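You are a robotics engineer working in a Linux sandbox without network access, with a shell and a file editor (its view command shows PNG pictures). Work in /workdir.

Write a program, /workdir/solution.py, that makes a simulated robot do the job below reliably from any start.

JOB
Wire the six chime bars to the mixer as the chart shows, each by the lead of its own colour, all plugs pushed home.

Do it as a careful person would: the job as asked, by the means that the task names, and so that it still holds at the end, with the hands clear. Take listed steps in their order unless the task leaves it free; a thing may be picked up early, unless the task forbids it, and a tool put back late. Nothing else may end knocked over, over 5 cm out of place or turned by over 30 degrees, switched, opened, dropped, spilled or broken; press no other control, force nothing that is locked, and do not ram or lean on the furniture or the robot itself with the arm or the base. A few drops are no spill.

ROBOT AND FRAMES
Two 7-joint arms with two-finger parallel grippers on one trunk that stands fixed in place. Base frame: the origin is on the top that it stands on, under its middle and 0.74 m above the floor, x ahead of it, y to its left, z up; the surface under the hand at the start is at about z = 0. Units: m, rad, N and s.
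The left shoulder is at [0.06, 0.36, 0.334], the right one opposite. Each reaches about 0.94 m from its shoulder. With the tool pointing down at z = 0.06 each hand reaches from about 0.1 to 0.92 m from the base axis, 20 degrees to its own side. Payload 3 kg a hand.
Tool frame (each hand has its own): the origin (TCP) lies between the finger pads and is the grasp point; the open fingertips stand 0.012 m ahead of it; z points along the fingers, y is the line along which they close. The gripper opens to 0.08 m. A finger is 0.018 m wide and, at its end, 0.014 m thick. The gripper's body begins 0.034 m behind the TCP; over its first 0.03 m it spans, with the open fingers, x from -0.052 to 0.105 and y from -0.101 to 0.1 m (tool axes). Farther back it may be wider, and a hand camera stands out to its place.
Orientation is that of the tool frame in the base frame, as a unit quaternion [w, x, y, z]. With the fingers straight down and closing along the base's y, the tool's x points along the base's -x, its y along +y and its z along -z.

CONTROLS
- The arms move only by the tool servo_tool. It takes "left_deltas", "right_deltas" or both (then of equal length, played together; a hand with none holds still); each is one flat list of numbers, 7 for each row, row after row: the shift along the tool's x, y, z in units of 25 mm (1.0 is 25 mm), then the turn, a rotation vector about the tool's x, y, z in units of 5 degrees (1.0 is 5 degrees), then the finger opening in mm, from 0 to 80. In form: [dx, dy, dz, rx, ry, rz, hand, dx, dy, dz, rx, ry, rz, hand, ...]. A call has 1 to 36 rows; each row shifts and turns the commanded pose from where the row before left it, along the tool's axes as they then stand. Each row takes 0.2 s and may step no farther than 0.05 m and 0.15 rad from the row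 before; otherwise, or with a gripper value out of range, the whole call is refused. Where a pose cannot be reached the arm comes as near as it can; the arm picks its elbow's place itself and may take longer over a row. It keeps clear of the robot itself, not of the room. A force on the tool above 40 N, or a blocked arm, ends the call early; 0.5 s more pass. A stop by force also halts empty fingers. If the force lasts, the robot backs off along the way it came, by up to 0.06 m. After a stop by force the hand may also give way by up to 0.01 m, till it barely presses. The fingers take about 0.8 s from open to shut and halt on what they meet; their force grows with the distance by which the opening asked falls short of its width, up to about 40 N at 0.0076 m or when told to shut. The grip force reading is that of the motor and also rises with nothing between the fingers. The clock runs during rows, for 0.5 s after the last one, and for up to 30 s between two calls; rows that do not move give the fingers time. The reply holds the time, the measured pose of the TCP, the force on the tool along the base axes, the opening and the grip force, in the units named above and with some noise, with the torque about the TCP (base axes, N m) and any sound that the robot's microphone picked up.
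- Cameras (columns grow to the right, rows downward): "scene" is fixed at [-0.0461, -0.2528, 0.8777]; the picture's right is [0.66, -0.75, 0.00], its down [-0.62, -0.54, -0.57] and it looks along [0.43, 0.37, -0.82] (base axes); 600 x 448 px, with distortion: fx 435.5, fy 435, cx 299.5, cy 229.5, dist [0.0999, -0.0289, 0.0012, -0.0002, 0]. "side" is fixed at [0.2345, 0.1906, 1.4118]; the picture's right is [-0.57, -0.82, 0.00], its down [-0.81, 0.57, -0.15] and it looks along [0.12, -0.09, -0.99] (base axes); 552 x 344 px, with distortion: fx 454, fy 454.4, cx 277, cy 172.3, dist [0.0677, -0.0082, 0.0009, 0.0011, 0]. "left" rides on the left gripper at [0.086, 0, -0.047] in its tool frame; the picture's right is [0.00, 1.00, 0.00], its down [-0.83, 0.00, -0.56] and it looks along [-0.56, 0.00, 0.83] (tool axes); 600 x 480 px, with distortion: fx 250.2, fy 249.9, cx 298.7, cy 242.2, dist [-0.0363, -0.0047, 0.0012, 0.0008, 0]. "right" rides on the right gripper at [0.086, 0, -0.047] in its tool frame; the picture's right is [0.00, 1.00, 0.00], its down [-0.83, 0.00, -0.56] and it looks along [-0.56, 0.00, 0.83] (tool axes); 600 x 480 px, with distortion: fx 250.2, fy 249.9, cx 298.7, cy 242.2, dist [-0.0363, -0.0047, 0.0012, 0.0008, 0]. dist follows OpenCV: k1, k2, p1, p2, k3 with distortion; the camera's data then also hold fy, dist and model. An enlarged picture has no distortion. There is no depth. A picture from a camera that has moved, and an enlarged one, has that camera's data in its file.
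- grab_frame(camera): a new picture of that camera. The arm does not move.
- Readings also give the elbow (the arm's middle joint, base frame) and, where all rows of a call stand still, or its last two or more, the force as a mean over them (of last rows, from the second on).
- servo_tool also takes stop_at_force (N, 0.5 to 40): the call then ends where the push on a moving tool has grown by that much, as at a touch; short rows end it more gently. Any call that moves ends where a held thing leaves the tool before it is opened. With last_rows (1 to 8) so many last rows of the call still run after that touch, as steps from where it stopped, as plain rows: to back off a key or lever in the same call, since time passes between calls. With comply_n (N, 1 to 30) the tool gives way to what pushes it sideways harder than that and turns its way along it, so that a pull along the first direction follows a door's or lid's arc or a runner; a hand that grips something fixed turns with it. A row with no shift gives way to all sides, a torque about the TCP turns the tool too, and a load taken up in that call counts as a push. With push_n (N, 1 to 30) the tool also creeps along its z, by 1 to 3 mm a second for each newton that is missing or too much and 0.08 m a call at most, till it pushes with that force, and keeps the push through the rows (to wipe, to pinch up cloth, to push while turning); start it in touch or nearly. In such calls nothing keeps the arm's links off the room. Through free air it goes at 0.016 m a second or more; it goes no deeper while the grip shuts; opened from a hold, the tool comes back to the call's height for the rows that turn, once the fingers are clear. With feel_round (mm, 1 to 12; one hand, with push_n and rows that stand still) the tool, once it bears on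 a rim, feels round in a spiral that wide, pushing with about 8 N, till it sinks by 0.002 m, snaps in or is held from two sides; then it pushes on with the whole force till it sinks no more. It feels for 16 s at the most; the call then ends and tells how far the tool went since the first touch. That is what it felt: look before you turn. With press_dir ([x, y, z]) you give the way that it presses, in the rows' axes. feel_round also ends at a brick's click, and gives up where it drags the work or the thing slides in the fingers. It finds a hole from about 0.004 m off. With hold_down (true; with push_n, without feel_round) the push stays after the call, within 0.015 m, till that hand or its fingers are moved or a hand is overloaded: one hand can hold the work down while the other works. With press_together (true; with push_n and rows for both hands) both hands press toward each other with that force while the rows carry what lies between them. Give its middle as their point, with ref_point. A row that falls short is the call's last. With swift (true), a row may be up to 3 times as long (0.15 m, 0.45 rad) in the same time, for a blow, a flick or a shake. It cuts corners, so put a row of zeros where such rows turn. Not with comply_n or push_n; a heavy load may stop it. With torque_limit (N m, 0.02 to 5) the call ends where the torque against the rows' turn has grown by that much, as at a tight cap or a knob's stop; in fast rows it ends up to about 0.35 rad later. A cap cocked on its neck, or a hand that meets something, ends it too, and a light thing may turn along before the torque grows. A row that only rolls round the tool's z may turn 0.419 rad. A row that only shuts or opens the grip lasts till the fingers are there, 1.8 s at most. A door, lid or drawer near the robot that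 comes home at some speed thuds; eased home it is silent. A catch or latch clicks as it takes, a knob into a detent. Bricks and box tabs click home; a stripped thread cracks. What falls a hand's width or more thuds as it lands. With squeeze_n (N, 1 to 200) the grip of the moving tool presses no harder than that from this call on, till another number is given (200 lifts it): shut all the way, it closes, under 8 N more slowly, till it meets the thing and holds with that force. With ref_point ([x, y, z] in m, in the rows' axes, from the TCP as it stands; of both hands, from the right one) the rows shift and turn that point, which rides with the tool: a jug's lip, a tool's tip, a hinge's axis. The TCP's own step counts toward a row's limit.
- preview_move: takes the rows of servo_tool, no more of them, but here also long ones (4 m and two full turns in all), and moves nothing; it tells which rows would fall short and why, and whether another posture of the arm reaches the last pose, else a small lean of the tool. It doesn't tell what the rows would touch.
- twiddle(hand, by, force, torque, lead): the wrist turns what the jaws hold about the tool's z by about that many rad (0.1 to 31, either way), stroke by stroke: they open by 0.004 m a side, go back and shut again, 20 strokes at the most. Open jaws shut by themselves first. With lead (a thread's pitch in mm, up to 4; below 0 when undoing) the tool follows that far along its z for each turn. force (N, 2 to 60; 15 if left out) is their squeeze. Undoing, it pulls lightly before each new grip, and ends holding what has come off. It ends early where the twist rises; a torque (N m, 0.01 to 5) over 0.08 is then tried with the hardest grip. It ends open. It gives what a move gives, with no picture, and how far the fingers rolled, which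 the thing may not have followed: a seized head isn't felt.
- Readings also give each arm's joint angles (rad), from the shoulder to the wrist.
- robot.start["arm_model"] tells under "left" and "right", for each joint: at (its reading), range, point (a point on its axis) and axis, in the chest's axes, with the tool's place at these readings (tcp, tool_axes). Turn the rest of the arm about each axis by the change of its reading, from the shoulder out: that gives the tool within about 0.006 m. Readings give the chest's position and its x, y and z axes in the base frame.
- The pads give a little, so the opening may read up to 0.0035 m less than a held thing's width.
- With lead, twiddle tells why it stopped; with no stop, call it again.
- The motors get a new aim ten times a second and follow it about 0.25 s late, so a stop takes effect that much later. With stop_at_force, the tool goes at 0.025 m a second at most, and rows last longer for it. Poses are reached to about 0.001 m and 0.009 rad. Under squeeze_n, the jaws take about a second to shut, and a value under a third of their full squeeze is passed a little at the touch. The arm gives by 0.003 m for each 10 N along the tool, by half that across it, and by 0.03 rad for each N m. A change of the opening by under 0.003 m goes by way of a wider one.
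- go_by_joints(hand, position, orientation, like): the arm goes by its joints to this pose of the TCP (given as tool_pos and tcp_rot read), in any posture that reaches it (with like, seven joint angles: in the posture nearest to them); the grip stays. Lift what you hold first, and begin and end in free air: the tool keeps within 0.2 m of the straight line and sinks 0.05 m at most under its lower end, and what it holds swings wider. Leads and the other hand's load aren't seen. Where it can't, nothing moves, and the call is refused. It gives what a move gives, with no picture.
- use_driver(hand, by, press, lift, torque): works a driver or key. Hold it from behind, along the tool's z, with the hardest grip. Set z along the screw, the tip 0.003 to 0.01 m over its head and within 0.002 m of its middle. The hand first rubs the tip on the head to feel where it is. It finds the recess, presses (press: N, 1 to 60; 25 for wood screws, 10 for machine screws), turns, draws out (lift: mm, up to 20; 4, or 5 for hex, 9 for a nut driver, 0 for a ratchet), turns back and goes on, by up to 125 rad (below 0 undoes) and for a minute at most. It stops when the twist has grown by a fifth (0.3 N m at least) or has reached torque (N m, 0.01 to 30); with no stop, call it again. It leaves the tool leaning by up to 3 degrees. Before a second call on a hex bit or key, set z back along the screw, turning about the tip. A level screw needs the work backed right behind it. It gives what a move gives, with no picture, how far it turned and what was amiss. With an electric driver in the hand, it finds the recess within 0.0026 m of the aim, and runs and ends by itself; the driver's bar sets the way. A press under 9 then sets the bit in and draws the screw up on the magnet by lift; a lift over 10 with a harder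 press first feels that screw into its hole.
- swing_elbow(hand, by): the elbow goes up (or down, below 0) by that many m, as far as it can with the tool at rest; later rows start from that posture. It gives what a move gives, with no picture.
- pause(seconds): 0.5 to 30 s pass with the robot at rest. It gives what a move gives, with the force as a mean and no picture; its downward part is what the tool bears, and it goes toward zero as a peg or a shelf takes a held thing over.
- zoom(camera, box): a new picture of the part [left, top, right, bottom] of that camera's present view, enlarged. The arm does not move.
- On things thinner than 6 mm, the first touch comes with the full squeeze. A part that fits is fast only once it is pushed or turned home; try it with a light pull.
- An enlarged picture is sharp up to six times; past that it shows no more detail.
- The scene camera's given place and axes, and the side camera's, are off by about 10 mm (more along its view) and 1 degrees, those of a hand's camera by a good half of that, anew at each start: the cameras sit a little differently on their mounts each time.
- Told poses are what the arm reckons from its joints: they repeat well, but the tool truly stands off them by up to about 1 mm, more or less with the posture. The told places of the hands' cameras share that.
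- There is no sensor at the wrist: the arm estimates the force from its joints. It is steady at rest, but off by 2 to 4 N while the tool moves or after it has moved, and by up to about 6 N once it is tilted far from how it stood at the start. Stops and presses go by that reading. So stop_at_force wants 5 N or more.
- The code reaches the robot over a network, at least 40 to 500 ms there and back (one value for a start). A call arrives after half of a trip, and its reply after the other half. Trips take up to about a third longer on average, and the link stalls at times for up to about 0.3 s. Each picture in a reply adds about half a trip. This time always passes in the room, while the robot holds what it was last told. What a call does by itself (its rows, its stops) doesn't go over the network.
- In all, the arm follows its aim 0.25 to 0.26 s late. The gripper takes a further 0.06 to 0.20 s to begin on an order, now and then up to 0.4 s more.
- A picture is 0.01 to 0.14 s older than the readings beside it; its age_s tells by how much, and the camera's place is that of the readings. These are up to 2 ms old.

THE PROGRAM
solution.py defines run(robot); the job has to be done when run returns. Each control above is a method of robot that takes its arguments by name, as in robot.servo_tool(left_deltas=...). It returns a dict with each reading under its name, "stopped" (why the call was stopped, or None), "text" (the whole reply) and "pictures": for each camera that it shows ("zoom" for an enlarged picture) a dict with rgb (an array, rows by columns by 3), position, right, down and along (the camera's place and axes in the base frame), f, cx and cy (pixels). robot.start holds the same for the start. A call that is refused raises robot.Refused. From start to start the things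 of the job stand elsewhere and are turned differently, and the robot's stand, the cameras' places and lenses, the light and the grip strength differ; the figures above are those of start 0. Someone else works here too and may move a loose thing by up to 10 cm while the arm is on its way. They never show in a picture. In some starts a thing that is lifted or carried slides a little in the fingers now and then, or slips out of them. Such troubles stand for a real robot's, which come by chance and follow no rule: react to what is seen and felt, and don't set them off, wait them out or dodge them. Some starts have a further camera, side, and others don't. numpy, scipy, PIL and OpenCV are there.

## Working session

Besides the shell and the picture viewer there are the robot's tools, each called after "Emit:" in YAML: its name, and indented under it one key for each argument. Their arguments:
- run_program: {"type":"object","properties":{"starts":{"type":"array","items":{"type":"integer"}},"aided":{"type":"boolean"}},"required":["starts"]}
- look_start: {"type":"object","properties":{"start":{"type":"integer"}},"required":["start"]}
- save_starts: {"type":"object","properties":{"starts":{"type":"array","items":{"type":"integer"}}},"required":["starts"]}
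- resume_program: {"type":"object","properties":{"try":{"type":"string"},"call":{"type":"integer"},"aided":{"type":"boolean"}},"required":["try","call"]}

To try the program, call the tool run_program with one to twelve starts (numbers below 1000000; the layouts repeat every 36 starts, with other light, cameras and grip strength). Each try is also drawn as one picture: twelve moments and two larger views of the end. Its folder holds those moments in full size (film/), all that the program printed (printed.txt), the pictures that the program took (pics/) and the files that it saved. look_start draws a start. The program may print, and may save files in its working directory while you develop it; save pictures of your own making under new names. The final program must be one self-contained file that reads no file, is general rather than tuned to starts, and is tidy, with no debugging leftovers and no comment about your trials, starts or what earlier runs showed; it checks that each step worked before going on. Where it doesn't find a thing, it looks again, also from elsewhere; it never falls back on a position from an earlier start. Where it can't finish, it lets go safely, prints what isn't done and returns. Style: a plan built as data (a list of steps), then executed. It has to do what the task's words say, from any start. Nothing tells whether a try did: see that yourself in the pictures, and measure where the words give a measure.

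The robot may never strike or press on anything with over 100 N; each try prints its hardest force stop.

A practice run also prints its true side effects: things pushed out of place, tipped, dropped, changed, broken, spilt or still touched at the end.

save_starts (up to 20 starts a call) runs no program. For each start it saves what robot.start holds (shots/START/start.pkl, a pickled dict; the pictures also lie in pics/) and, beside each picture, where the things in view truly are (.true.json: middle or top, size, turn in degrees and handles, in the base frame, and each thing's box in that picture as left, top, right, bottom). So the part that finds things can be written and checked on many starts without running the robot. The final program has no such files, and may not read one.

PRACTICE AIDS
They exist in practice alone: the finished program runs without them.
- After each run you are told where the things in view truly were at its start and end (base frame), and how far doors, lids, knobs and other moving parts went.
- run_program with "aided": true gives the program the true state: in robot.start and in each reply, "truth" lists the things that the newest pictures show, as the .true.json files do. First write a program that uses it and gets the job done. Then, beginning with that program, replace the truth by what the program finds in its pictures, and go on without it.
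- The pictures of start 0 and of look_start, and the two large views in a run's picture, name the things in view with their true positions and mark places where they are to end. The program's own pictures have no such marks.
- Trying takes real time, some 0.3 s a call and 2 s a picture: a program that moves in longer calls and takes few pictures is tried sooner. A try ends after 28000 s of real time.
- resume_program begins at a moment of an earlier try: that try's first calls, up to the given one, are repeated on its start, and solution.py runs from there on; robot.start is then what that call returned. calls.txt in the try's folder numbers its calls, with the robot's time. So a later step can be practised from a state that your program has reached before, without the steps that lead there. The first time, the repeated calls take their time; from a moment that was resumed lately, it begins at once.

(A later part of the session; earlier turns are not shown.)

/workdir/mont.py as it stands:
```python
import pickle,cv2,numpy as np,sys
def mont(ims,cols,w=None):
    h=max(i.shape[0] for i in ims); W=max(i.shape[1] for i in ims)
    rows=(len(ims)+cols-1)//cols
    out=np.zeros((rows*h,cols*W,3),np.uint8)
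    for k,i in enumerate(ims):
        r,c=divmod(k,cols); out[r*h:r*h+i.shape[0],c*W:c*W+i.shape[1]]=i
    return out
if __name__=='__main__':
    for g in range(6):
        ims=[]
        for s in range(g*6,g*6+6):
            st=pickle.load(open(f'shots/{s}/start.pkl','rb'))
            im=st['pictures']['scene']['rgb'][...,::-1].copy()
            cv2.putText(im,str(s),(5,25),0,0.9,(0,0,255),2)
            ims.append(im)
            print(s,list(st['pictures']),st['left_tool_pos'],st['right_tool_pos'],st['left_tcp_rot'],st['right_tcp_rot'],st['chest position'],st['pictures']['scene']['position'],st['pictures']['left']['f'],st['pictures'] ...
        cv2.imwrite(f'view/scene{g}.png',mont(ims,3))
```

View /workdir/view/a.png

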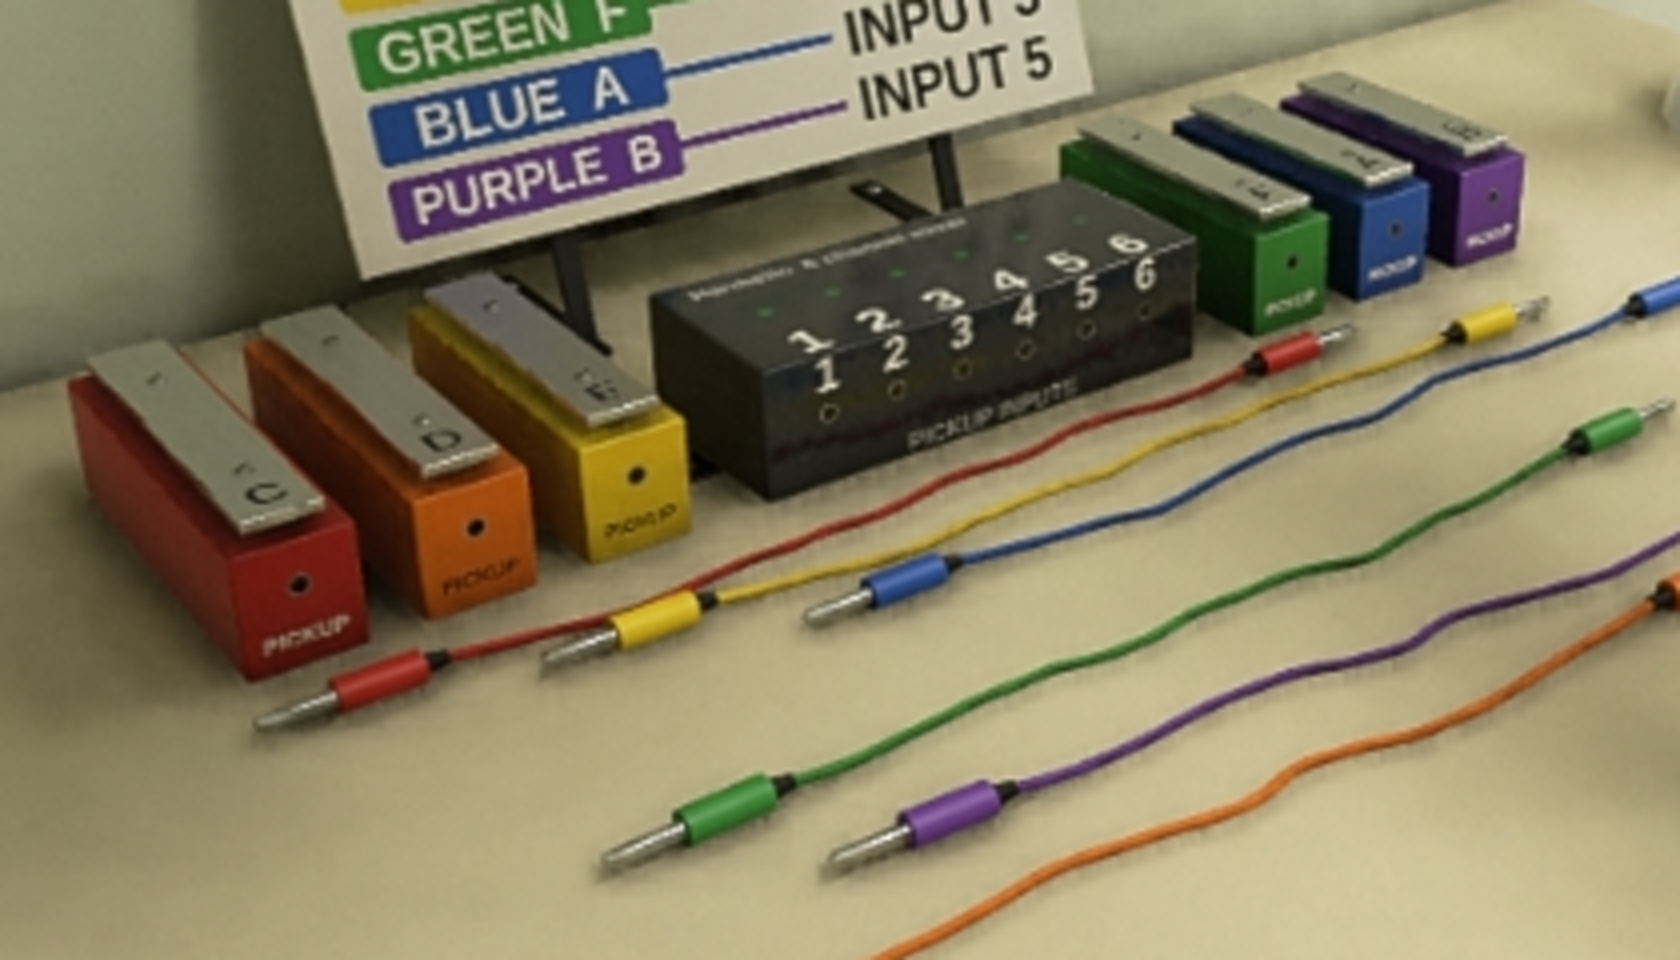

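```bash
cd /workdir; mkdir -p exp; cat > exp/base.py <<'E'
import time, pickle
import numpy as np, cv2
from scipy.spatial.transform import Rotation as Rot

def quat_R(q): return Rot.from_quat([q[1],q[2],q[3],q[0]]).as_matrix()
def R_quat(R):
    q=Rot.from_matrix(R).as_quat(); return [float(q[3]),float(q[0]),float(q[1]),float(q[2])]
DOWN=np.diag([-1.,1.,-1.])
def ori(yaw=0,pitch=0,roll=0):
    """yaw about base z; pitch>0: fingers point forward (away from the camera); degrees"""
    return Rot.from_euler('z',yaw,degrees=True).as_matrix()@Rot.from_euler('y',-pitch,degrees=True).as_matrix()@Rot.from_euler('x',roll,degrees=True).as_matrix()@DOWN
class Bot:
    def __init__(s,robot):
        s.r=robot; s.last=robot.start; s.log=[]; s.grip={h:min(80,robot.start[h+'_grip_width']*1000) for h in('left','right')}
    def pose(s,h): return np.array(s.last[h+'_tool_pos'],float),quat_R(s.last[h+'_tcp_rot'])
    def call(s,name,tag=None,**k):
        t=time.time(); r=getattr(s.r,name)(**k)
        if 'left_tool_pos' in r: s.last=r
        print(name,tag,'real %.1f'%(time.time()-t),'clock',r.get('clock'),'stopped',r.get('stopped'),list(r.get('pictures',{})))
        if tag: s.log.append((tag,name,{a:b for a,b in r.items()}))
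        return r
    def rows(s,h,way,step=0.04,turn=0.14,grip=None):
        p,R=s.pose(h); out=[]
        if grip is not None: s.grip[h]=grip
        for p1,R1 in way:
            p1=np.array(p1,float); rv=Rot.from_matrix(R.T@R1).as_rotvec()
            n=max(1,int(np.ceil(max(np.linalg.norm(p1-p)/step,np.linalg.norm(rv)/turn))))
            d=(p1-p)/n
            for i in range(n):
                out.append(list(R.T@d/0.025)+list(np.degrees(rv/n)/5)+[s.grip[h]])
                R=R@Rot.from_rotvec(rv/n).as_matrix()
            p=p1
        return out
    def move(s,h,way,tag=None,step=0.04,turn=0.14,grip=None,still=0,**k):
        rows=s.rows(h,way,step,turn,grip)+[[0]*6+[s.grip[h]]]*still
        for i in range(0,len(rows),36):
            r=s.call('servo_tool',tag,**{h+'_deltas':[float(v) for row in rows[i:i+36] for v in row]},**k)
        print('   at',r[h+'_tool_pos'],'want',np.round(way[-1][0],4),'F',r[h+'_wrist_force'],'w',r[h+'_grip_width'],r[h+'_finger_force'],'q',r[h+'_joint angles'])
        return r
    def save(s,n='log.pkl'): pickle.dump(s.log,open(n,'wb'))
E
cat > exp/e1.py <<'E'
def run(robot):
    b=Bot(robot)
    r=b.move('right',[([0.35,-0.4,0.35],ori())],'r_away')
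    print(r['text']); print(list(r))
    r=b.move('left',[([0.36,0.13,0.30],ori())],'l_top')
    r=b.call('grab_frame','g1',camera='left'); print(r['text']); print(list(r))
    r=b.call('zoom','z1',camera='left',box=[200,160,400,320]); print(r['text']); print({k:v for k,v in r['pictures']['zoom'].items() if k!='rgb'},r['pictures']['zoom']['rgb'].shape)
    r=b.move('left',[([0.36,0.13,0.12],ori())],'l_low')
    r=b.call('grab_frame','g2',camera='left')
    r=b.call('zoom','z2',camera='left',box=[150,160,450,400])
    r=b.move('left',[([0.36,0.13,0.12],ori(0,25))],'l_low2',grip=14)
    r=b.call('grab_frame','g3',camera='left')
    r=b.call('zoom','z3',camera='left',box=[150,160,450,400])
    r=b.move('left',[([0.36,0.13,0.2],ori(0,0))],'l_up')
    r=b.move('right',[([0.36,-0.15,0.13],ori(90,40))],'r_look')
    r=b.call('grab_frame','g4',camera='right')
    r=b.move('left',[([0.36,0.13,0.2],ori(90,0))],'l_up')
    r=b.call('grab_frame','g5',camera='right')
    r=b.call('grab_frame','g6',camera='scene')
    r=b.call('pause','p',seconds=10)
    r=b.call('preview_move','pv',left_deltas=[0,0,1,0,0,0,14]); print(r)
    b.save()
E
cat exp/base.py exp/e1.py > solution.py
```

```text
(no output)
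```

Emit:
run_program:
  starts: [0]
  aided: true

```text
start 0: the program ran to its end; ended at 32 s after 18 calls; force stops 0; side effects: none; picture: runs/004_start0/film.png
truly, at the start (base frame, m): red pickup lead middle [0.438, 0.226, 0.003]; red jack plug middle [0.434, 0.464, 0.007], turned 178.0 degrees; red jack plug middle [0.441, -0.012, 0.007], turned 176.0 degrees; orange pickup lead middle [0.296, 0.224, 0.003]; orange jack plug middle [0.295, 0.462, 0.007], turned 166.0 degrees; orange jack plug middle [0.297, -0.014, 0.007], turned 5.0 degrees; yellow pickup lead middle [0.39, 0.191, 0.003]; yellow jack plug middle [0.388, 0.428, 0.007], turned -179.0 degrees; yellow jack plug middle [0.396, -0.046, 0.007], turned -6.0 degrees; green pickup lead middle [0.369, 0.029, 0.004]; green jack plug middle [0.304, -0.198, 0.007], turned 167.0 degrees; green jack plug middle [0.42, 0.257, 0.007], turned -2.0 degrees; blue pickup lead middle [0.375, 0.056, 0.004]; blue jack plug middle [0.377, -0.181, 0.007], turned -180.0 degrees; blue jack plug middle [0.365, 0.292, 0.007], turned -2.0 degrees; purple pickup lead middle [0.212, 0.049, 0.003]
truly, at the end (base frame, m): red pickup lead middle [0.438, 0.226, 0.003]; red jack plug middle [0.434, 0.464, 0.007], turned 178.0 degrees; red jack plug middle [0.441, -0.012, 0.007], turned 176.0 degrees; orange pickup lead middle [0.296, 0.224, 0.003]; orange jack plug middle [0.295, 0.462, 0.007], turned 166.0 degrees; orange jack plug middle [0.297, -0.014, 0.007], turned 5.0 degrees; yellow pickup lead middle [0.39, 0.191, 0.003]; yellow jack plug middle [0.388, 0.428, 0.007], turned -179.0 degrees; yellow jack plug middle [0.396, -0.046, 0.007], turned -6.0 degrees; green pickup lead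 middle [0.369, 0.029, 0.004]; green jack plug middle [0.304, -0.198, 0.007], turned 167.0 degrees; green jack plug middle [0.42, 0.257, 0.007], turned -2.0 degrees; blue pickup lead middle [0.375, 0.056, 0.004]; blue jack plug middle [0.377, -0.181, 0.007], turned -180.0 degrees; blue jack plug middle [0.365, 0.292, 0.007], turned -2.0 degrees; purple pickup lead middle [0.212, 0.049, 0.003]
, [0.435, 0.429, 0.007], [0.435, 0.429, 0.007]], 'top_z': 0.007}, {'name': 'red jack plug', 'centre': [0.434, 0.464, 0.007], 'size': [0.014, 0.014, 0.074], 'yaw': 178.0, 'tilt': 90, 'foot_top_z': [0.0, 0.014]}, {'name': 'red jack plug', 'centre': [0.441, -0.012, 0.007], 'size': [0.014, 0.014, 0.074], 'yaw': 176.0, 'tilt': 90, 'foot_top_z': [0.0, 0.014]}, {'name': 'orange pickup lead', 'centre': [0.296, 0.224, 0.003], 'corners': [[0.297, 0.021, 0.007], [0.297, 0.021, 0.007], [0.295, 0.427, 0.007], [0.295, 0.427, 0.007]], 'top_z': 0.007}, {'name': 'orange jack plug', 'centre': [0.295, 0.462, 0.007], 'size': [0.014, 0.014, 0.074], 'yaw': 166.0, 'tilt': 90, 'foot_top_z': [0.0, 0.014]}, {'name': 'orange jack plug', 'centre': [0.297, -0.014, 0.007], 'size': [0.014, 0.014, 0.074], 'yaw': 5.0, 'tilt': 90, 'foot_top_z': [0.0, 0.014]}, {'name': 'yellow pickup lead', 'centre': [0.39, 0.191, 0.003], 'corners': [[0.4, -0.011, 0.007], [0.4, -0.011, 0.007], [0.388, 0.393, 0.007], [0.388, 0.393, 0.007]], 'top_z': 0.007}, {'name': 'yellow jack plug', 'centre': [0.388, 0.428, 0.007], 'size': [0.014, 0.014, 0.074], 'yaw': -179.0, 'tilt': 90, 'foot_top_z': [-0.002, 0.016]}, {'name': 'yellow jack plug', 'centre': [0.396, -0.046, 0.007], 'size': [0.014, 0.014, 0.074], 'yaw': -6.0, 'tilt': 90, 'foot_top_z': [-0.003, 0.016]}, {'name': 'green pickup lead', 'centre': [0.369, 0.029, 0.004], 'corners': [[0.312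, -0.164, 0.007], [0.418, 0.222, 0.007], [0.418, 0.222, 0.007], [0.312, -0.164, 0.007]], 'top_z': 0.007}, {'name': 'green jack plug', 'centre': [0.304, -0.198, 0.007], 'size': [0.014, 0.014, 0.074], 'yaw': 167.0, 'tilt': 90, 'foot_top_z': [-0.001, 0.015]}, {'name': 'green jack plug', 'centre': [0.42, 0.257, 0.007], 'size': [0.014, 0.014, 0.074], 'yaw': -2.0, 'tilt': 90, 'foot_top_z': [-0.001, 0.015]}, {'name': 'blue pickup lead', 'centre': [0.375, 0.056, 0.004], 'corners': [[0.377, -0.146, 0.007], [0.377, -0.146, 0.007], [0.363, 0.257, 0.007], [0.363, 0.257, 0.007]], 'top_z': 0.008}, {'name': 'blue jack plug', 'centre': [0.377, -0.181, 0.007], 'size': [0.014, 0.014, 0.074], 'yaw': -180.0, 'tilt': 90, 'foot_top_z': [-0.001, 0.015]}, {'name': 'blue jack plug', 'centre': [0.365, 0.292, 0.007], 'size': [0.014, 0.014, 0.074], 'yaw': -2.0, 'tilt': 90, 'foot_top_z': [-0.001, 0.015]}, {'name': 'purple pickup lead', 'centre': [0.212, 0.049, 0.003], 'corners': [[0.177, -0.151, 0.007], [0.247, 0.249, 0.007], [0.247, 0.249, 0.007], [0.177, -0.151, 0.007]], 'top_z': 0.007}], 'pictures': {}}
```

```bash
cd /workdir; ls runs/004_start0 runs/004_start0/pics; cut -c1-900 runs/004_start0/printed.txt; cat runs/004_start0/calls.txt | cut -c1-200
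```

```text
runs/004_start0:
calls.txt
film
film.png
log.pkl
pics
printed.txt
solution.py

runs/004_start0/pics:
000_left.json
000_left.png
000_right.json
000_right.png
000_scene.json
000_scene.png
000_side.json
000_side.png
004_left.json
004_left.png
005_zoom.json
005_zoom.png
007_left.json
007_left.png
008_zoom.json
008_zoom.png
010_left.json
010_left.png
011_zoom.json
011_zoom.png
016_right.json
016_right.png
018_right.json
018_right.png
019_scene.json
019_scene.png
servo_tool r_away real 1.4 clock 3.4 stopped None []
   at [0.3504, -0.4002, 0.3507] want [ 0.35 -0.4   0.35] F [0.0, 2.2, -0.7] w 0.08 0.1 q [0.049, -0.869, -0.161, 2.754, -0.129, 1.251, -0.014]
clock: 3.4
left_tool_pos: [0.5309, 0.3378, 0.3343]
left_tcp_rot: [0.0, 0.0, 1.0, 0.0]
left_wrist_force: [0.3, 0.6, 0.0]
left_torque: [0.01, 0.05, 0.0]
left_grip_width: 0.08
left_finger_force: 0.1
left_joint angles: [0.045, -0.227, 0.002, 2.318, 0.0, 1.051, 0.047]
left_elbow: [0.0689, 0.3588, 0.6599]
right_tool_pos: [0.3504, -0.4002, 0.3507]
right_tcp_rot: [0.001, 0.0, 1.0, 0.0]
right_wrist_force: [0.0, 2.2, -0.7]
right_torque: [-0.15, 0.08, 0.08]
right_grip_width: 0.08
right_finger_force: 0.1
right_joint angles: [0.049, -0.869, -0.161, 2.754, -0.129, 1.251, -0.014]
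right_elbow: [-0.1279, -0.3819, 0.6002]
right joints allow a turn about the tool's z of: [3.142, -4.538]
chest position: [0.0001, -0.0001, 0.334]
chest axes: [[1.0, 0.0, 0.0], [0.0, 1.0, 0.0], [0.0, 0.0, 1.0]]
['stopped', 'text', 'clock', 'left_tool_pos', 'left_tcp_rot', 'left_wrist_force', 'left_torque', 'left_grip_width', 'left_finger_force', 'left_joint angles', 'left_elbow', 'right_tool_pos', 'right_tcp_rot', 'right_wrist_force', 'right_torque', 'right_grip_width', 'right_finger_force', 'right_joint angles', 'right_elbow', "right joints allow a turn about the tool's z of", 'chest position', 'chest axes', 'truth', 'pictures']
servo_tool l_top real 0.9 clock 5.5 stopped None []
   at [0.3599, 0.1295, 0.3004] want [0.36 0.13 0.3 ] F [1.3, 1.0, 0.1] w 0.08 0.0 q [0.305, -0.515, 0.342, 2.642, 0.194, 0.998, 0.501]
grab_frame g1 real 1.0 clock None stopped None ['left']
taken
['stopped', 'text', 'taken', 'truth', 'pictures']
zoom z1 real 0.7 clock None stopped None ['zoom']
2.96 times; it has an f, cx and cy of its own
{'position': array([0.2751, 0.1298, 0.3463]), 'right': array([ 1.1e-03,  1.0e+00, -2.0e-04]), 'down': array([ 8.273e-01, -7.000e-04,  5.617e-01]), 'along': array([ 0.5617, -0.0009, -0.8273]), 'f': 739.5, 'cx': 296.2, 'cy': 246.4, 'age_s': 0.101} (479, 600, 3)
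servo_tool l_low real 0.8 clock 7.8 stopped None []
   at [0.3592, 0.129, 0.1196] want [0.36 0.13 0.12] F [0.9, 0.4, 1.0] w 0.08 0.1 q [0.229, -0.038, 0.44, 2.796, 0.049, 0.382, 0.623]
grab_frame g2 real 0.8 clock None stopped None ['left']
zoom z2 real 0.7 clock None stopped None ['zoom']
servo_tool l_low2 real 1.3 clock 10.2 stopped None []
   at [0.36, 0.1311, 0.1204] want [0.36 0.13 0.12] F [0.7, 0.0, -1.0] w 0.0142 0.0 q [-0.045, -0.03, 0.586, 2.787, -1.567, 0.199, 2.073]
grab_frame g3 real 0.9 clock None stopped None ['left']
zoom z3 real 0.8 clock None stopped None ['zoom']
servo_tool l_up real 1.3 clock 12.6 stopped None []
   at [0.3598, 0.1293, 0.1996] want [0.36 0.13 0.2 ] F [0.7, 0.2, 0.1] w 0.0142 0.0 q [0.553, -0.286, 0.112, 2.77, 0.049, 0.656, 0.618]
servo_tool r_look real 2.5 clock 17.2 stopped None []
   at [0.3584, -0.1506, 0.1293] want [ 0.36 -0.15  0.13] F [0.5, 1.4, -0.9] w 0.08 0.0 q [0.126, -0.093, 0.363, 2.833, 1.545, 0.635, -2.491]
grab_frame g4 real 1.2 clock None stopped None ['right']
servo_tool l_up real 2.1 clock 20.6 stopped None []
   at [0.3606, 0.1298, 0.2009] want [0.36 0.13 0.2 ] F [0.3, 0.2, -0.2] w 0.0142 0.1 q [0.237, -0.318, 0.452, 2.766, 0.215, 0.667, 2.075]
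grab_frame g5 real 0.8 clock None stopped None ['right']
grab_frame g6 real 0.9 clock None stopped None ['scene']
pause p real 5.1 clock 31.8 stopped None []
preview_move pv real 0.4 clock None stopped None []
{'stopped': None, 'text': 'every row is in reach', 'every row is in reach': '', 'truth': [{'name': 'red pickup lead', 'centre': [0.438, 0.226, 0.003], 'corners': [[0.441, 0.023, 0.007], [0.441, 0.023, 0.007], [0.435, 0.429, 0.007], [0.435, 0.429, 0.007]], 'top_z': 0.007}, {'name': 'red jack plug', 'centre': [0.434, 0.464, 0.007], 'size': [0.014, 0.014, 0.074], 'yaw': 178.0, 'tilt': 90, 'foot_top_z': [0.0, 0.014]}, {'name': 'red jack plug', 'centre': [0.441, -0.012, 0.007], 'size': [0.014, 0.014, 0.074], 'yaw': 176.0, 'tilt': 90, 'foot_top_z': [0.0, 0.014]}, {'name': 'orange pickup lead', 'centre': [0.296, 0.224, 0.003], 'corners': [[0.297, 0.021, 0.007], [0.297, 0.021, 0.007], [0.295, 0.427, 0.007], [0.295, 0.427, 0.007]], 'top_z': 0.007}, {'name': 'orange jack plug', 'centre': [0.295, 0.462, 0.007], 'size': [0.014, 0.014, 0.074], 'yaw': 166.0, 'tilt': 90, 'foot_top_z': [0.0, 0.014]}, {'
1 3.4 s servo_tool
2 5.5 s servo_tool
3 5.7 s grab_frame
4 5.9 s zoom
5 7.8 s servo_tool
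6 8.0 s grab_frame
7 8.3 s zoom
8 10.2 s servo_tool
9 10.4 s grab_frame
10 10.6 s zoom
11 12.6 s servo_tool
12 17.2 s servo_tool
13 17.4 s grab_frame
14 20.6 s servo_tool
15 20.8 s grab_frame
16 21.1 s grab_frame
17 31.8 s pause
18 32.0 s preview_move
```

View /workdir/runs/004_start0/film.png

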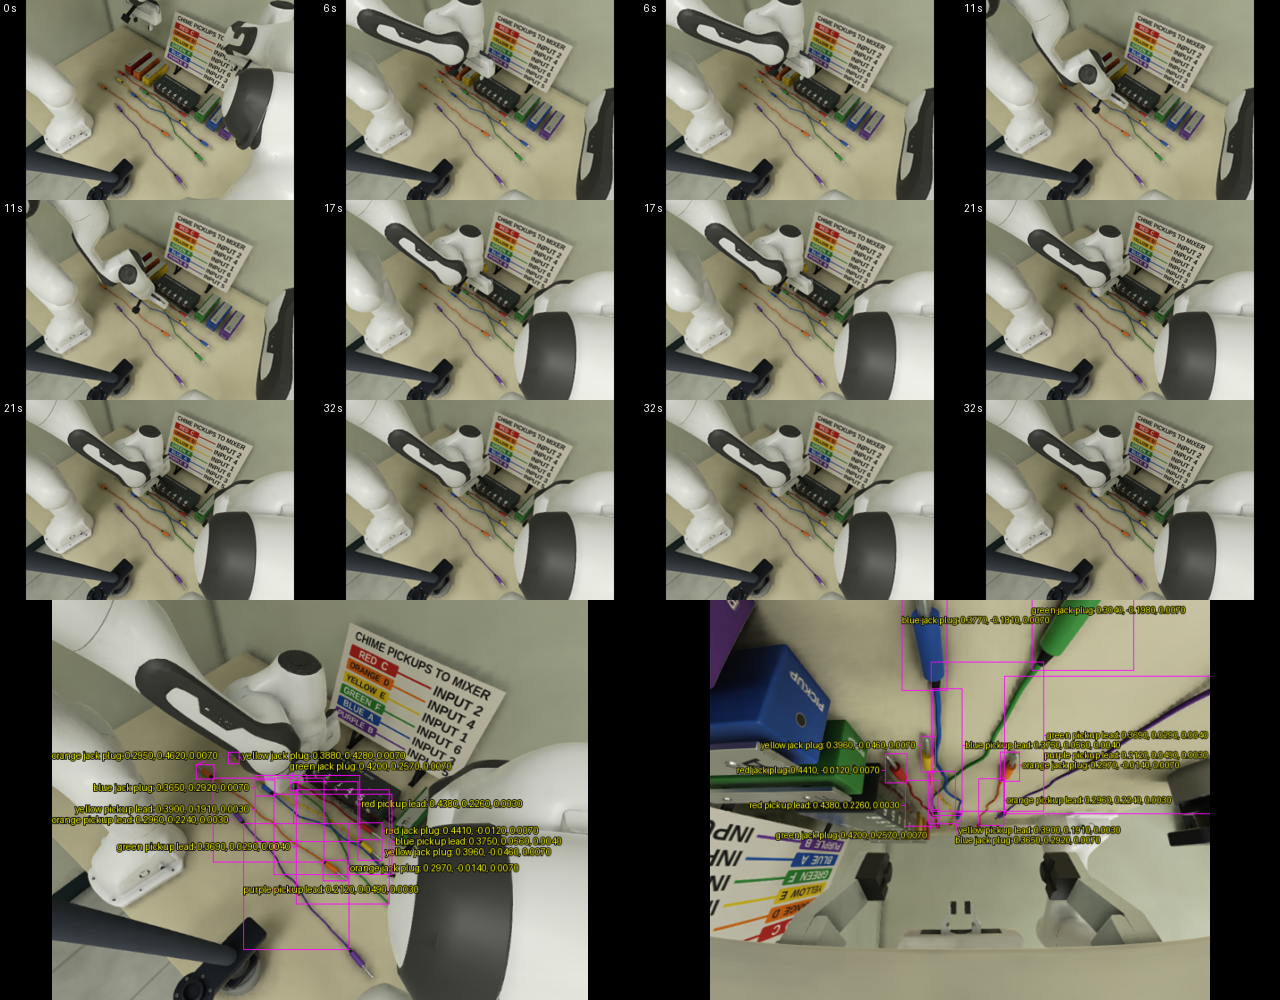

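```bash
cd /workdir; python3 - <<'E'
import cv2
from mont import mont
P='runs/004_start0/pics/'
ims=[cv2.imread(P+n+'.png') for n in ['004_left','005_zoom','007_left','008_zoom','010_left','011_zoom']]
cv2.imwrite('view/a.png',mont([cv2.rotate(i,cv2.ROTATE_180) for i in ims],3))
ims=[cv2.imread(P+n+'.png') for n in ['016_right','018_right','019_scene']]
cv2.imwrite('view/b.png',mont(ims,3))
E
```

```text
(no output)
```

View /workdir/view/a.png

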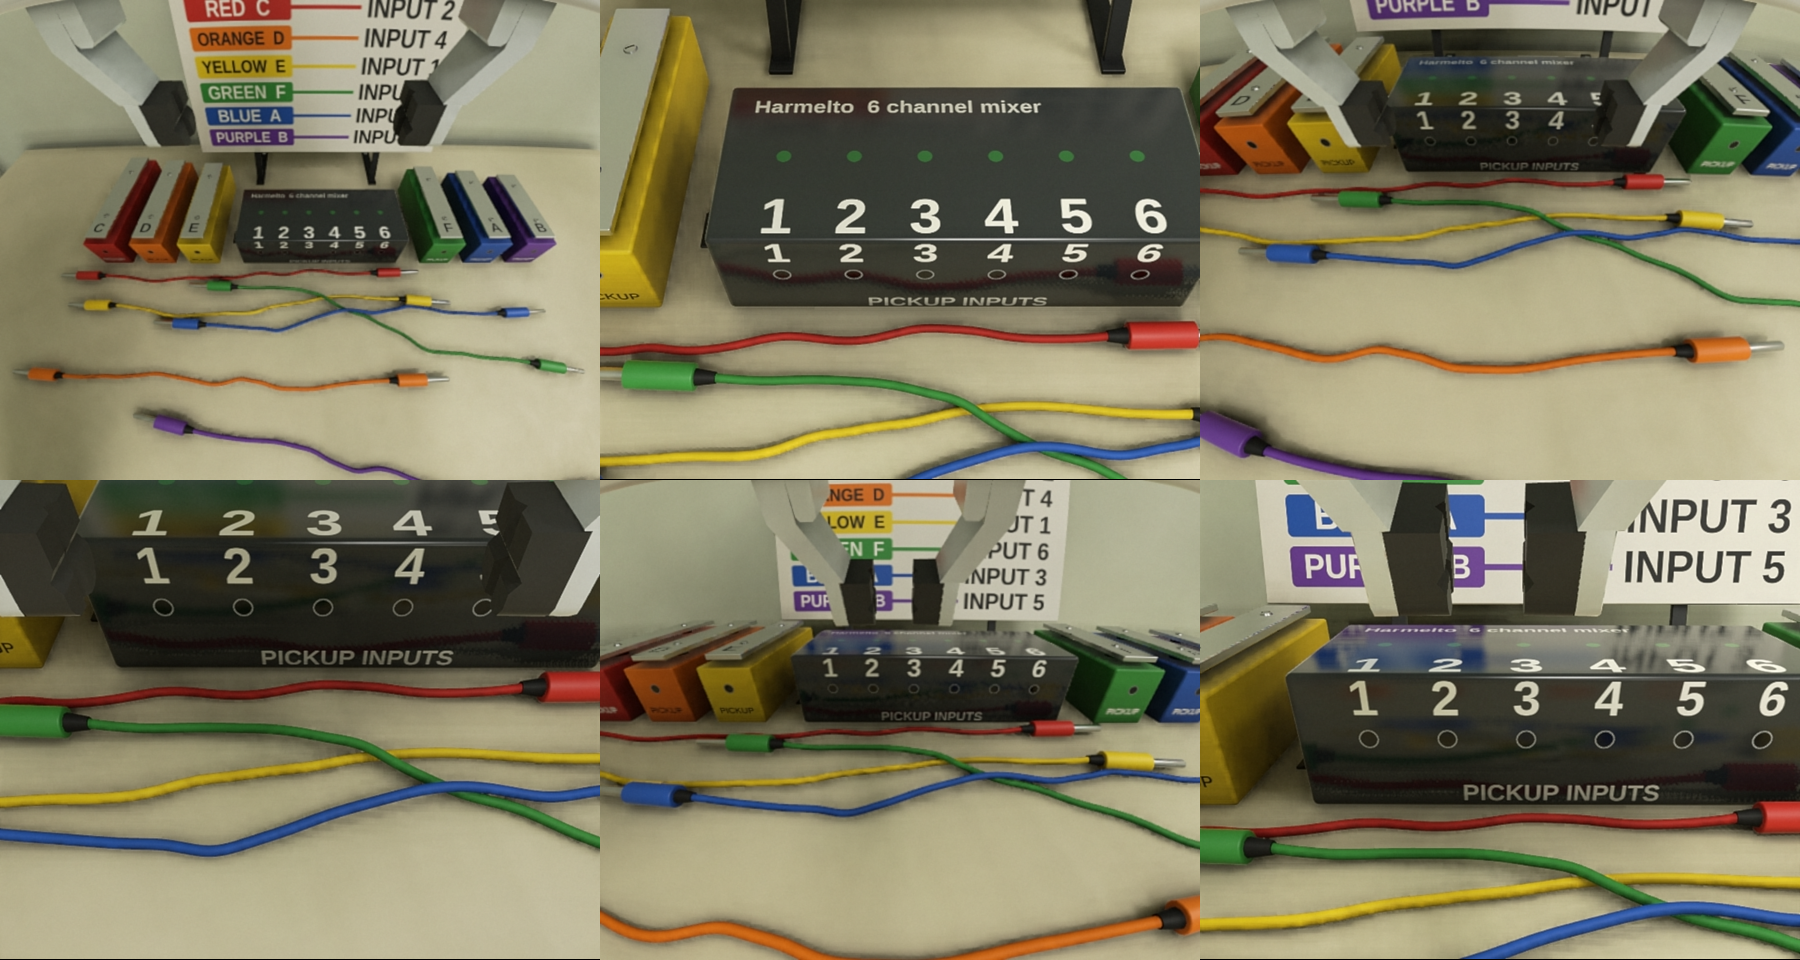

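View /workdir/view/b.png

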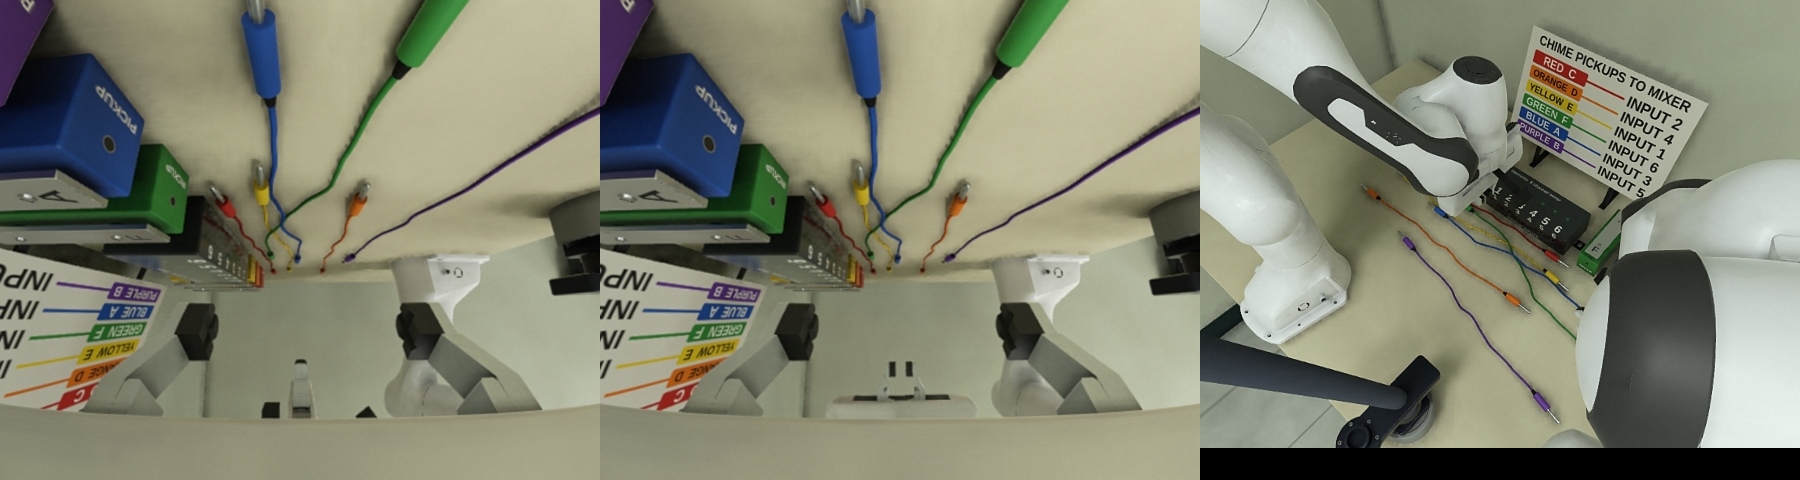

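```bash
cd /workdir; cat >> exp/base.py <<'E'
CAM=np.array([0.086,0,-0.047])
def look_pose(target,dist,yaw,elev,side=0.0):
    """tool pose that puts target near the picture's middle (a bit toward the picture's top), seen from elev degrees above"""
    R=ori(yaw,56-elev+side)
    d=Rot.from_euler('z',yaw,degrees=True).apply([np.cos(np.radians(elev)),0,-np.sin(np.radians(elev))])
    c=np.array(target)-dist*d
    return c-R@CAM,R
def box_around(b,h,pts,m=12):
    p,R=b.pose(h); c=p+R@CAM
    A=np.array([[0,1,0],[-0.8275,0,-0.5615],[-0.5615,0,0.8275]])@R.T
    q=(np.array(pts)-c)@A.T; uv=q[:,:2]/q[:,2:]*250.2+[298.7,242.2]
    lo=np.maximum(uv.min(0)-m,0); hi=np.minimum(uv.max(0)+m,[600,480])
    return [int(lo[0]),int(lo[1]),int(hi[0]),int(hi[1])]
E
cat > exp/e2.py <<'E'
def run(robot):
    b=Bot(robot)
    M=np.array([0.48,0.13,0.045])
    mix=[M+[dx,dy,dz] for dx in(-0.02,0.07) for dy in(-0.11,0.11) for dz in(-0.045,0.02)]
    b.move('right',[([0.35,-0.4,0.35],ori())])
    for h in ('left','right'):
        b.move(h,[([0.36,0.13,0.30],ori())])
        for i,(dist,yaw,elev) in enumerate([(0.25,0,45),(0.25,45,45),(0.25,-45,45),(0.30,0,75),(0.2,0,32),(0.3,60 if h=='right' else -60,60)]):
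            b.move(h,[look_pose(M,dist,yaw,elev,8)],still=2)
            b.call('grab_frame',f'{h}_g{i}',camera=h)
            b.call('zoom',f'{h}_z{i}',camera=h,box=box_around(b,h,mix))
        for j,y in enumerate((0.33,-0.07)):
            T=np.array([0.47,y,0.04]); bars=[T+[dx,dy,dz] for dx in(-0.02,0.04) for dy in(-0.1,0.1) for dz in(-0.04,0.035)]
            for i,(dist,yaw,elev) in enumerate([(0.22,0,35),(0.26,-30 if h=='left' else 30,65)]):
                if (h=='left')!=(j==0): continue
                b.move(h,[look_pose(T,dist,yaw,elev,8)],still=2)
                b.call('grab_frame',f'{h}_bg{j}{i}',camera=h)
                b.call('zoom',f'{h}_bz{j}{i}',camera=h,box=box_around(b,h,bars))
        if h=='left': b.move(h,[([0.36,0.2,0.25],ori()),([0.36,0.5,0.3],ori())])
    # side views of the left hand
    b.move('right',[([0.33,-0.2,0.2],ori()),([0.33,-0.05,0.2],ori(90,50))])
    b.move('left',[([0.33,0.15,0.2],ori())],grip=14,still=3)
    b.call('grab_frame','side_g',camera='right')
    b.call('zoom','side_z',camera='right',box=box_around(b,'right',[[0.2,0.15,0.17],[0.4,0.15,0.32]],5))
    b.move('left',[([0.33,0.15,0.2],ori(90))],grip=14,still=3)
    b.call('grab_frame','front_g',camera='right')
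    b.call('zoom','front_z',camera='right',box=box_around(b,'right',[[0.22,0.15,0.17],[0.44,0.15,0.32]],5))
    b.call('zoom','front_z2',camera='right',box=box_around(b,'right',[[0.29,0.15,0.18],[0.37,0.15,0.25]],5))
    b.save()
E
cat exp/base.py exp/e2.py > solution.py
```

```text
(no output)
```

Emit:
run_program:
  starts: [0]

```text
start 0: the program ran to its end; ended at 75 s after 60 calls; force stops 0; side effects: none; picture: runs/005_start0/film.png
truly, at the start (base frame, m): red pickup lead middle [0.438, 0.226, 0.003]; red jack plug middle [0.434, 0.464, 0.007], turned 178.0 degrees; red jack plug middle [0.441, -0.012, 0.007], turned 176.0 degrees; orange pickup lead middle [0.296, 0.224, 0.003]; orange jack plug middle [0.295, 0.462, 0.007], turned 166.0 degrees; orange jack plug middle [0.297, -0.014, 0.007], turned 5.0 degrees; yellow pickup lead middle [0.39, 0.191, 0.003]; yellow jack plug middle [0.388, 0.428, 0.007], turned -179.0 degrees; yellow jack plug middle [0.396, -0.046, 0.007], turned -6.0 degrees; green pickup lead middle [0.369, 0.029, 0.004]; green jack plug middle [0.304, -0.198, 0.007], turned 167.0 degrees; green jack plug middle [0.42, 0.257, 0.007], turned -2.0 degrees; blue pickup lead middle [0.375, 0.056, 0.004]; blue jack plug middle [0.377, -0.181, 0.007], turned -180.0 degrees; blue jack plug middle [0.365, 0.292, 0.007], turned -2.0 degrees; purple pickup lead middle [0.212, 0.049, 0.003]
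truly, at the end (base frame, m): red pickup lead middle [0.438, 0.226, 0.003]; red jack plug middle [0.434, 0.464, 0.007], turned 178.0 degrees; red jack plug middle [0.441, -0.012, 0.007], turned 176.0 degrees; orange pickup lead middle [0.296, 0.224, 0.003]; orange jack plug middle [0.295, 0.462, 0.007], turned 166.0 degrees; orange jack plug middle [0.297, -0.014, 0.007], turned 5.0 degrees; yellow pickup lead middle [0.39, 0.191, 0.003]; yellow jack plug middle [0.388, 0.428, 0.007], turned -179.0 degrees; yellow jack plug middle [0.396, -0.046, 0.007], turned -6.0 degrees; green pickup lead middle [0.369, 0.029, 0.004]; green jack plug middle [0.304, -0.198, 0.007], turned 167.0 degrees; green jack plug middle [0.42, 0.257, 0.007], turned -2.0 degrees; blue pickup lead middle [0.375, 0.056, 0.004]; blue jack plug middle [0.377, -0.181, 0.007], turned -180.0 degrees; blue jack plug middle [0.365, 0.292, 0.007], turned -2.0 degrees; purple pickup lead middle [0.212, 0.049, 0.003]
e ['right']
zoom right_z2 real 0.7 clock None stopped None ['zoom']
servo_tool None real 1.0 clock 49.3 stopped None []
   at [0.4781, 0.1294, 0.2718] want [0.4778 0.13   0.2722] F [-0.3, 1.1, -0.5] w 0.08 0.0 q [0.552, 0.435, 0.323, 1.632, 0.016, 1.22, 0.846]
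grab_frame right_g3 real 0.7 clock None stopped None ['right']
zoom right_z3 real 0.6 clock None stopped None ['zoom']
servo_tool None real 0.9 clock 52.2 stopped None []
   at [0.4083, 0.1307, 0.1563] want [0.4082 0.13   0.1567] F [2.2, 1.5, 1.5] w 0.08 0.1 q [0.974, 0.351, 0.03, 2.145, -1.012, 0.567, 1.864]
grab_frame right_g4 real 1.0 clock None stopped None ['right']
zoom right_z4 real 0.7 clock None stopped None ['zoom']
servo_tool None real 1.1 clock 55.7 stopped None []
   at [0.4494, 0.0776, 0.2649] want [0.4495 0.0772 0.2639] F [0.3, 0.8, -0.7] w 0.08 0.1 q [0.475, 0.159, 0.375, 2.08, -0.058, 0.841, -0.171]
grab_frame right_g5 real 0.7 clock None stopped None ['right']
zoom right_z5 real 0.6 clock None stopped None ['zoom']
servo_tool None real 1.4 clock 59.1 stopped None []
   at [0.3876, -0.0713, 0.1673] want [ 0.3878 -0.07    0.1668] F [1.7, 3.7, 1.7] w 0.08 0.1 q [0.33, -0.07, 0.36, 2.697, -1.216, 0.312, 1.836]
grab_frame right_bg10 real 1.0 clock None stopped None ['right']
zoom right_bz10 real 0.7 clock None stopped None ['zoom']
servo_tool None real 1.1 clock 62.0 stopped None []
   at [0.4483, -0.0816, 0.2267] want [ 0.4486 -0.0824  0.2271] F [-0.2, 1.8, -0.5] w 0.08 0.1 q [0.518, -0.049, 0.105, 2.421, 0.009, 0.787, 0.089]
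grab_frame right_bg11 real 0.8 clock None stopped None ['right']
zoom right_bz11 real 0.6 clock None stopped None ['zoom']
servo_tool None real 1.8 clock 67.0 stopped None []
   at [0.3299, -0.0495, 0.2005] want [ 0.33 -0.05  0.2 ] F [1.4, 0.3, 1.0] w 0.08 0.2 q [1.136, -0.251, -0.384, 2.8, 1.707, 0.515, -2.382]
servo_tool None real 1.7 clock 70.3 stopped None []
   at [0.3291, 0.1499, 0.2015] want [0.33 0.15 0.2 ] F [0.8, 1.0, 0.2] w 0.0142 0.1 q [1.11, -0.457, -0.51, 2.866, -0.332, 0.712, 0.902]
grab_frame side_g real 0.8 clock None stopped None ['right']
zoom side_z real 0.6 clock None stopped None ['zoom']
servo_tool None real 1.5 clock 74.5 stopped None []
   at [0.3302, 0.1503, 0.2001] want [0.33 0.15 0.2 ] F [-0.1, 1.2, -0.7] w 0.0142 0.0 q [0.372, -0.426, 0.33, 2.878, 0.22, 0.675, 2.07]
grab_frame front_g real 0.9 clock None stopped None ['right']
zoom front_z real 0.6 clock None stopped None ['zoom']
zoom front_z2 real 0.5 clock None stopped None ['zoom']
```

```bash
cd /workdir; python3 - <<'E'
import cv2,pickle
from mont import mont
L={t:r for t,n,r in pickle.load(open('runs/005_start0/log.pkl','rb'))}
g=lambda t:cv2.rotate(list(L[t]['pictures'].values())[0]['rgb'][...,::-1],cv2.ROTATE_180)
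cv2.imwrite('view/a.png',mont([g(t) for t in ['left_z0','left_z1','left_z3','left_z4','left_z5','left_bz00','right_bz10','right_bz11','right_z2']],3))
cv2.imwrite('view/b.png',mont([g(t) for t in ['side_z','front_z','front_z2']],3))
for t in L:
    p=list(L[t]['pictures'].values())[0]; print(t,p['rgb'].shape,p['f'],end='; ')
E
```

```text
left_g0 (480, 600, 3) 250.2; left_z0 (479, 600, 3) 537.9; left_g1 (480, 600, 3) 250.2; left_z1 (479, 600, 3) 511.1; left_g2 (480, 600, 3) 250.2; left_z2 (479, 600, 3) 515.0; left_g3 (480, 600, 3) 250.2; left_z3 (479, 600, 3) 653.4; left_g4 (480, 600, 3) 250.2; left_z4 (479, 600, 3) 419.8; left_g5 (480, 600, 3) 250.2; left_z5 (479, 600, 3) 535.5; left_bg00 (480, 600, 3) 250.2; left_bz00 (479, 600, 3) 496.3; left_bg01 (480, 600, 3) 250.2; left_bz01 (479, 600, 3) 604.9; right_g0 (480, 600, 3) 250.2; right_z0 (479, 600, 3) 537.9; right_g1 (480, 600, 3) 250.2; right_z1 (479, 600, 3) 516.5; right_g2 (480, 600, 3) 250.2; right_z2 (479, 600, 3) 518.1; right_g3 (480, 600, 3) 250.2; right_z3 (479, 600, 3) 650.5; right_g4 (480, 600, 3) 250.2; right_z4 (479, 600, 3) 422.4; right_g5 (480, 600, 3) 250.2; right_z5 (479, 600, 3) 534.3; right_bg10 (480, 600, 3) 250.2; right_bz10 (479, 600, 3) 496.3; right_bg11 (480, 600, 3) 250.2; right_bz11 (479, 600, 3) 602.0; side_g (480, 600, 3) 250.2; side_z (479, 600, 3) 784.6; front_g (480, 600, 3) 250.2; front_z (479, 600, 3) 714.0; front_z2 (479, 600, 3) 1624.1; 
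```

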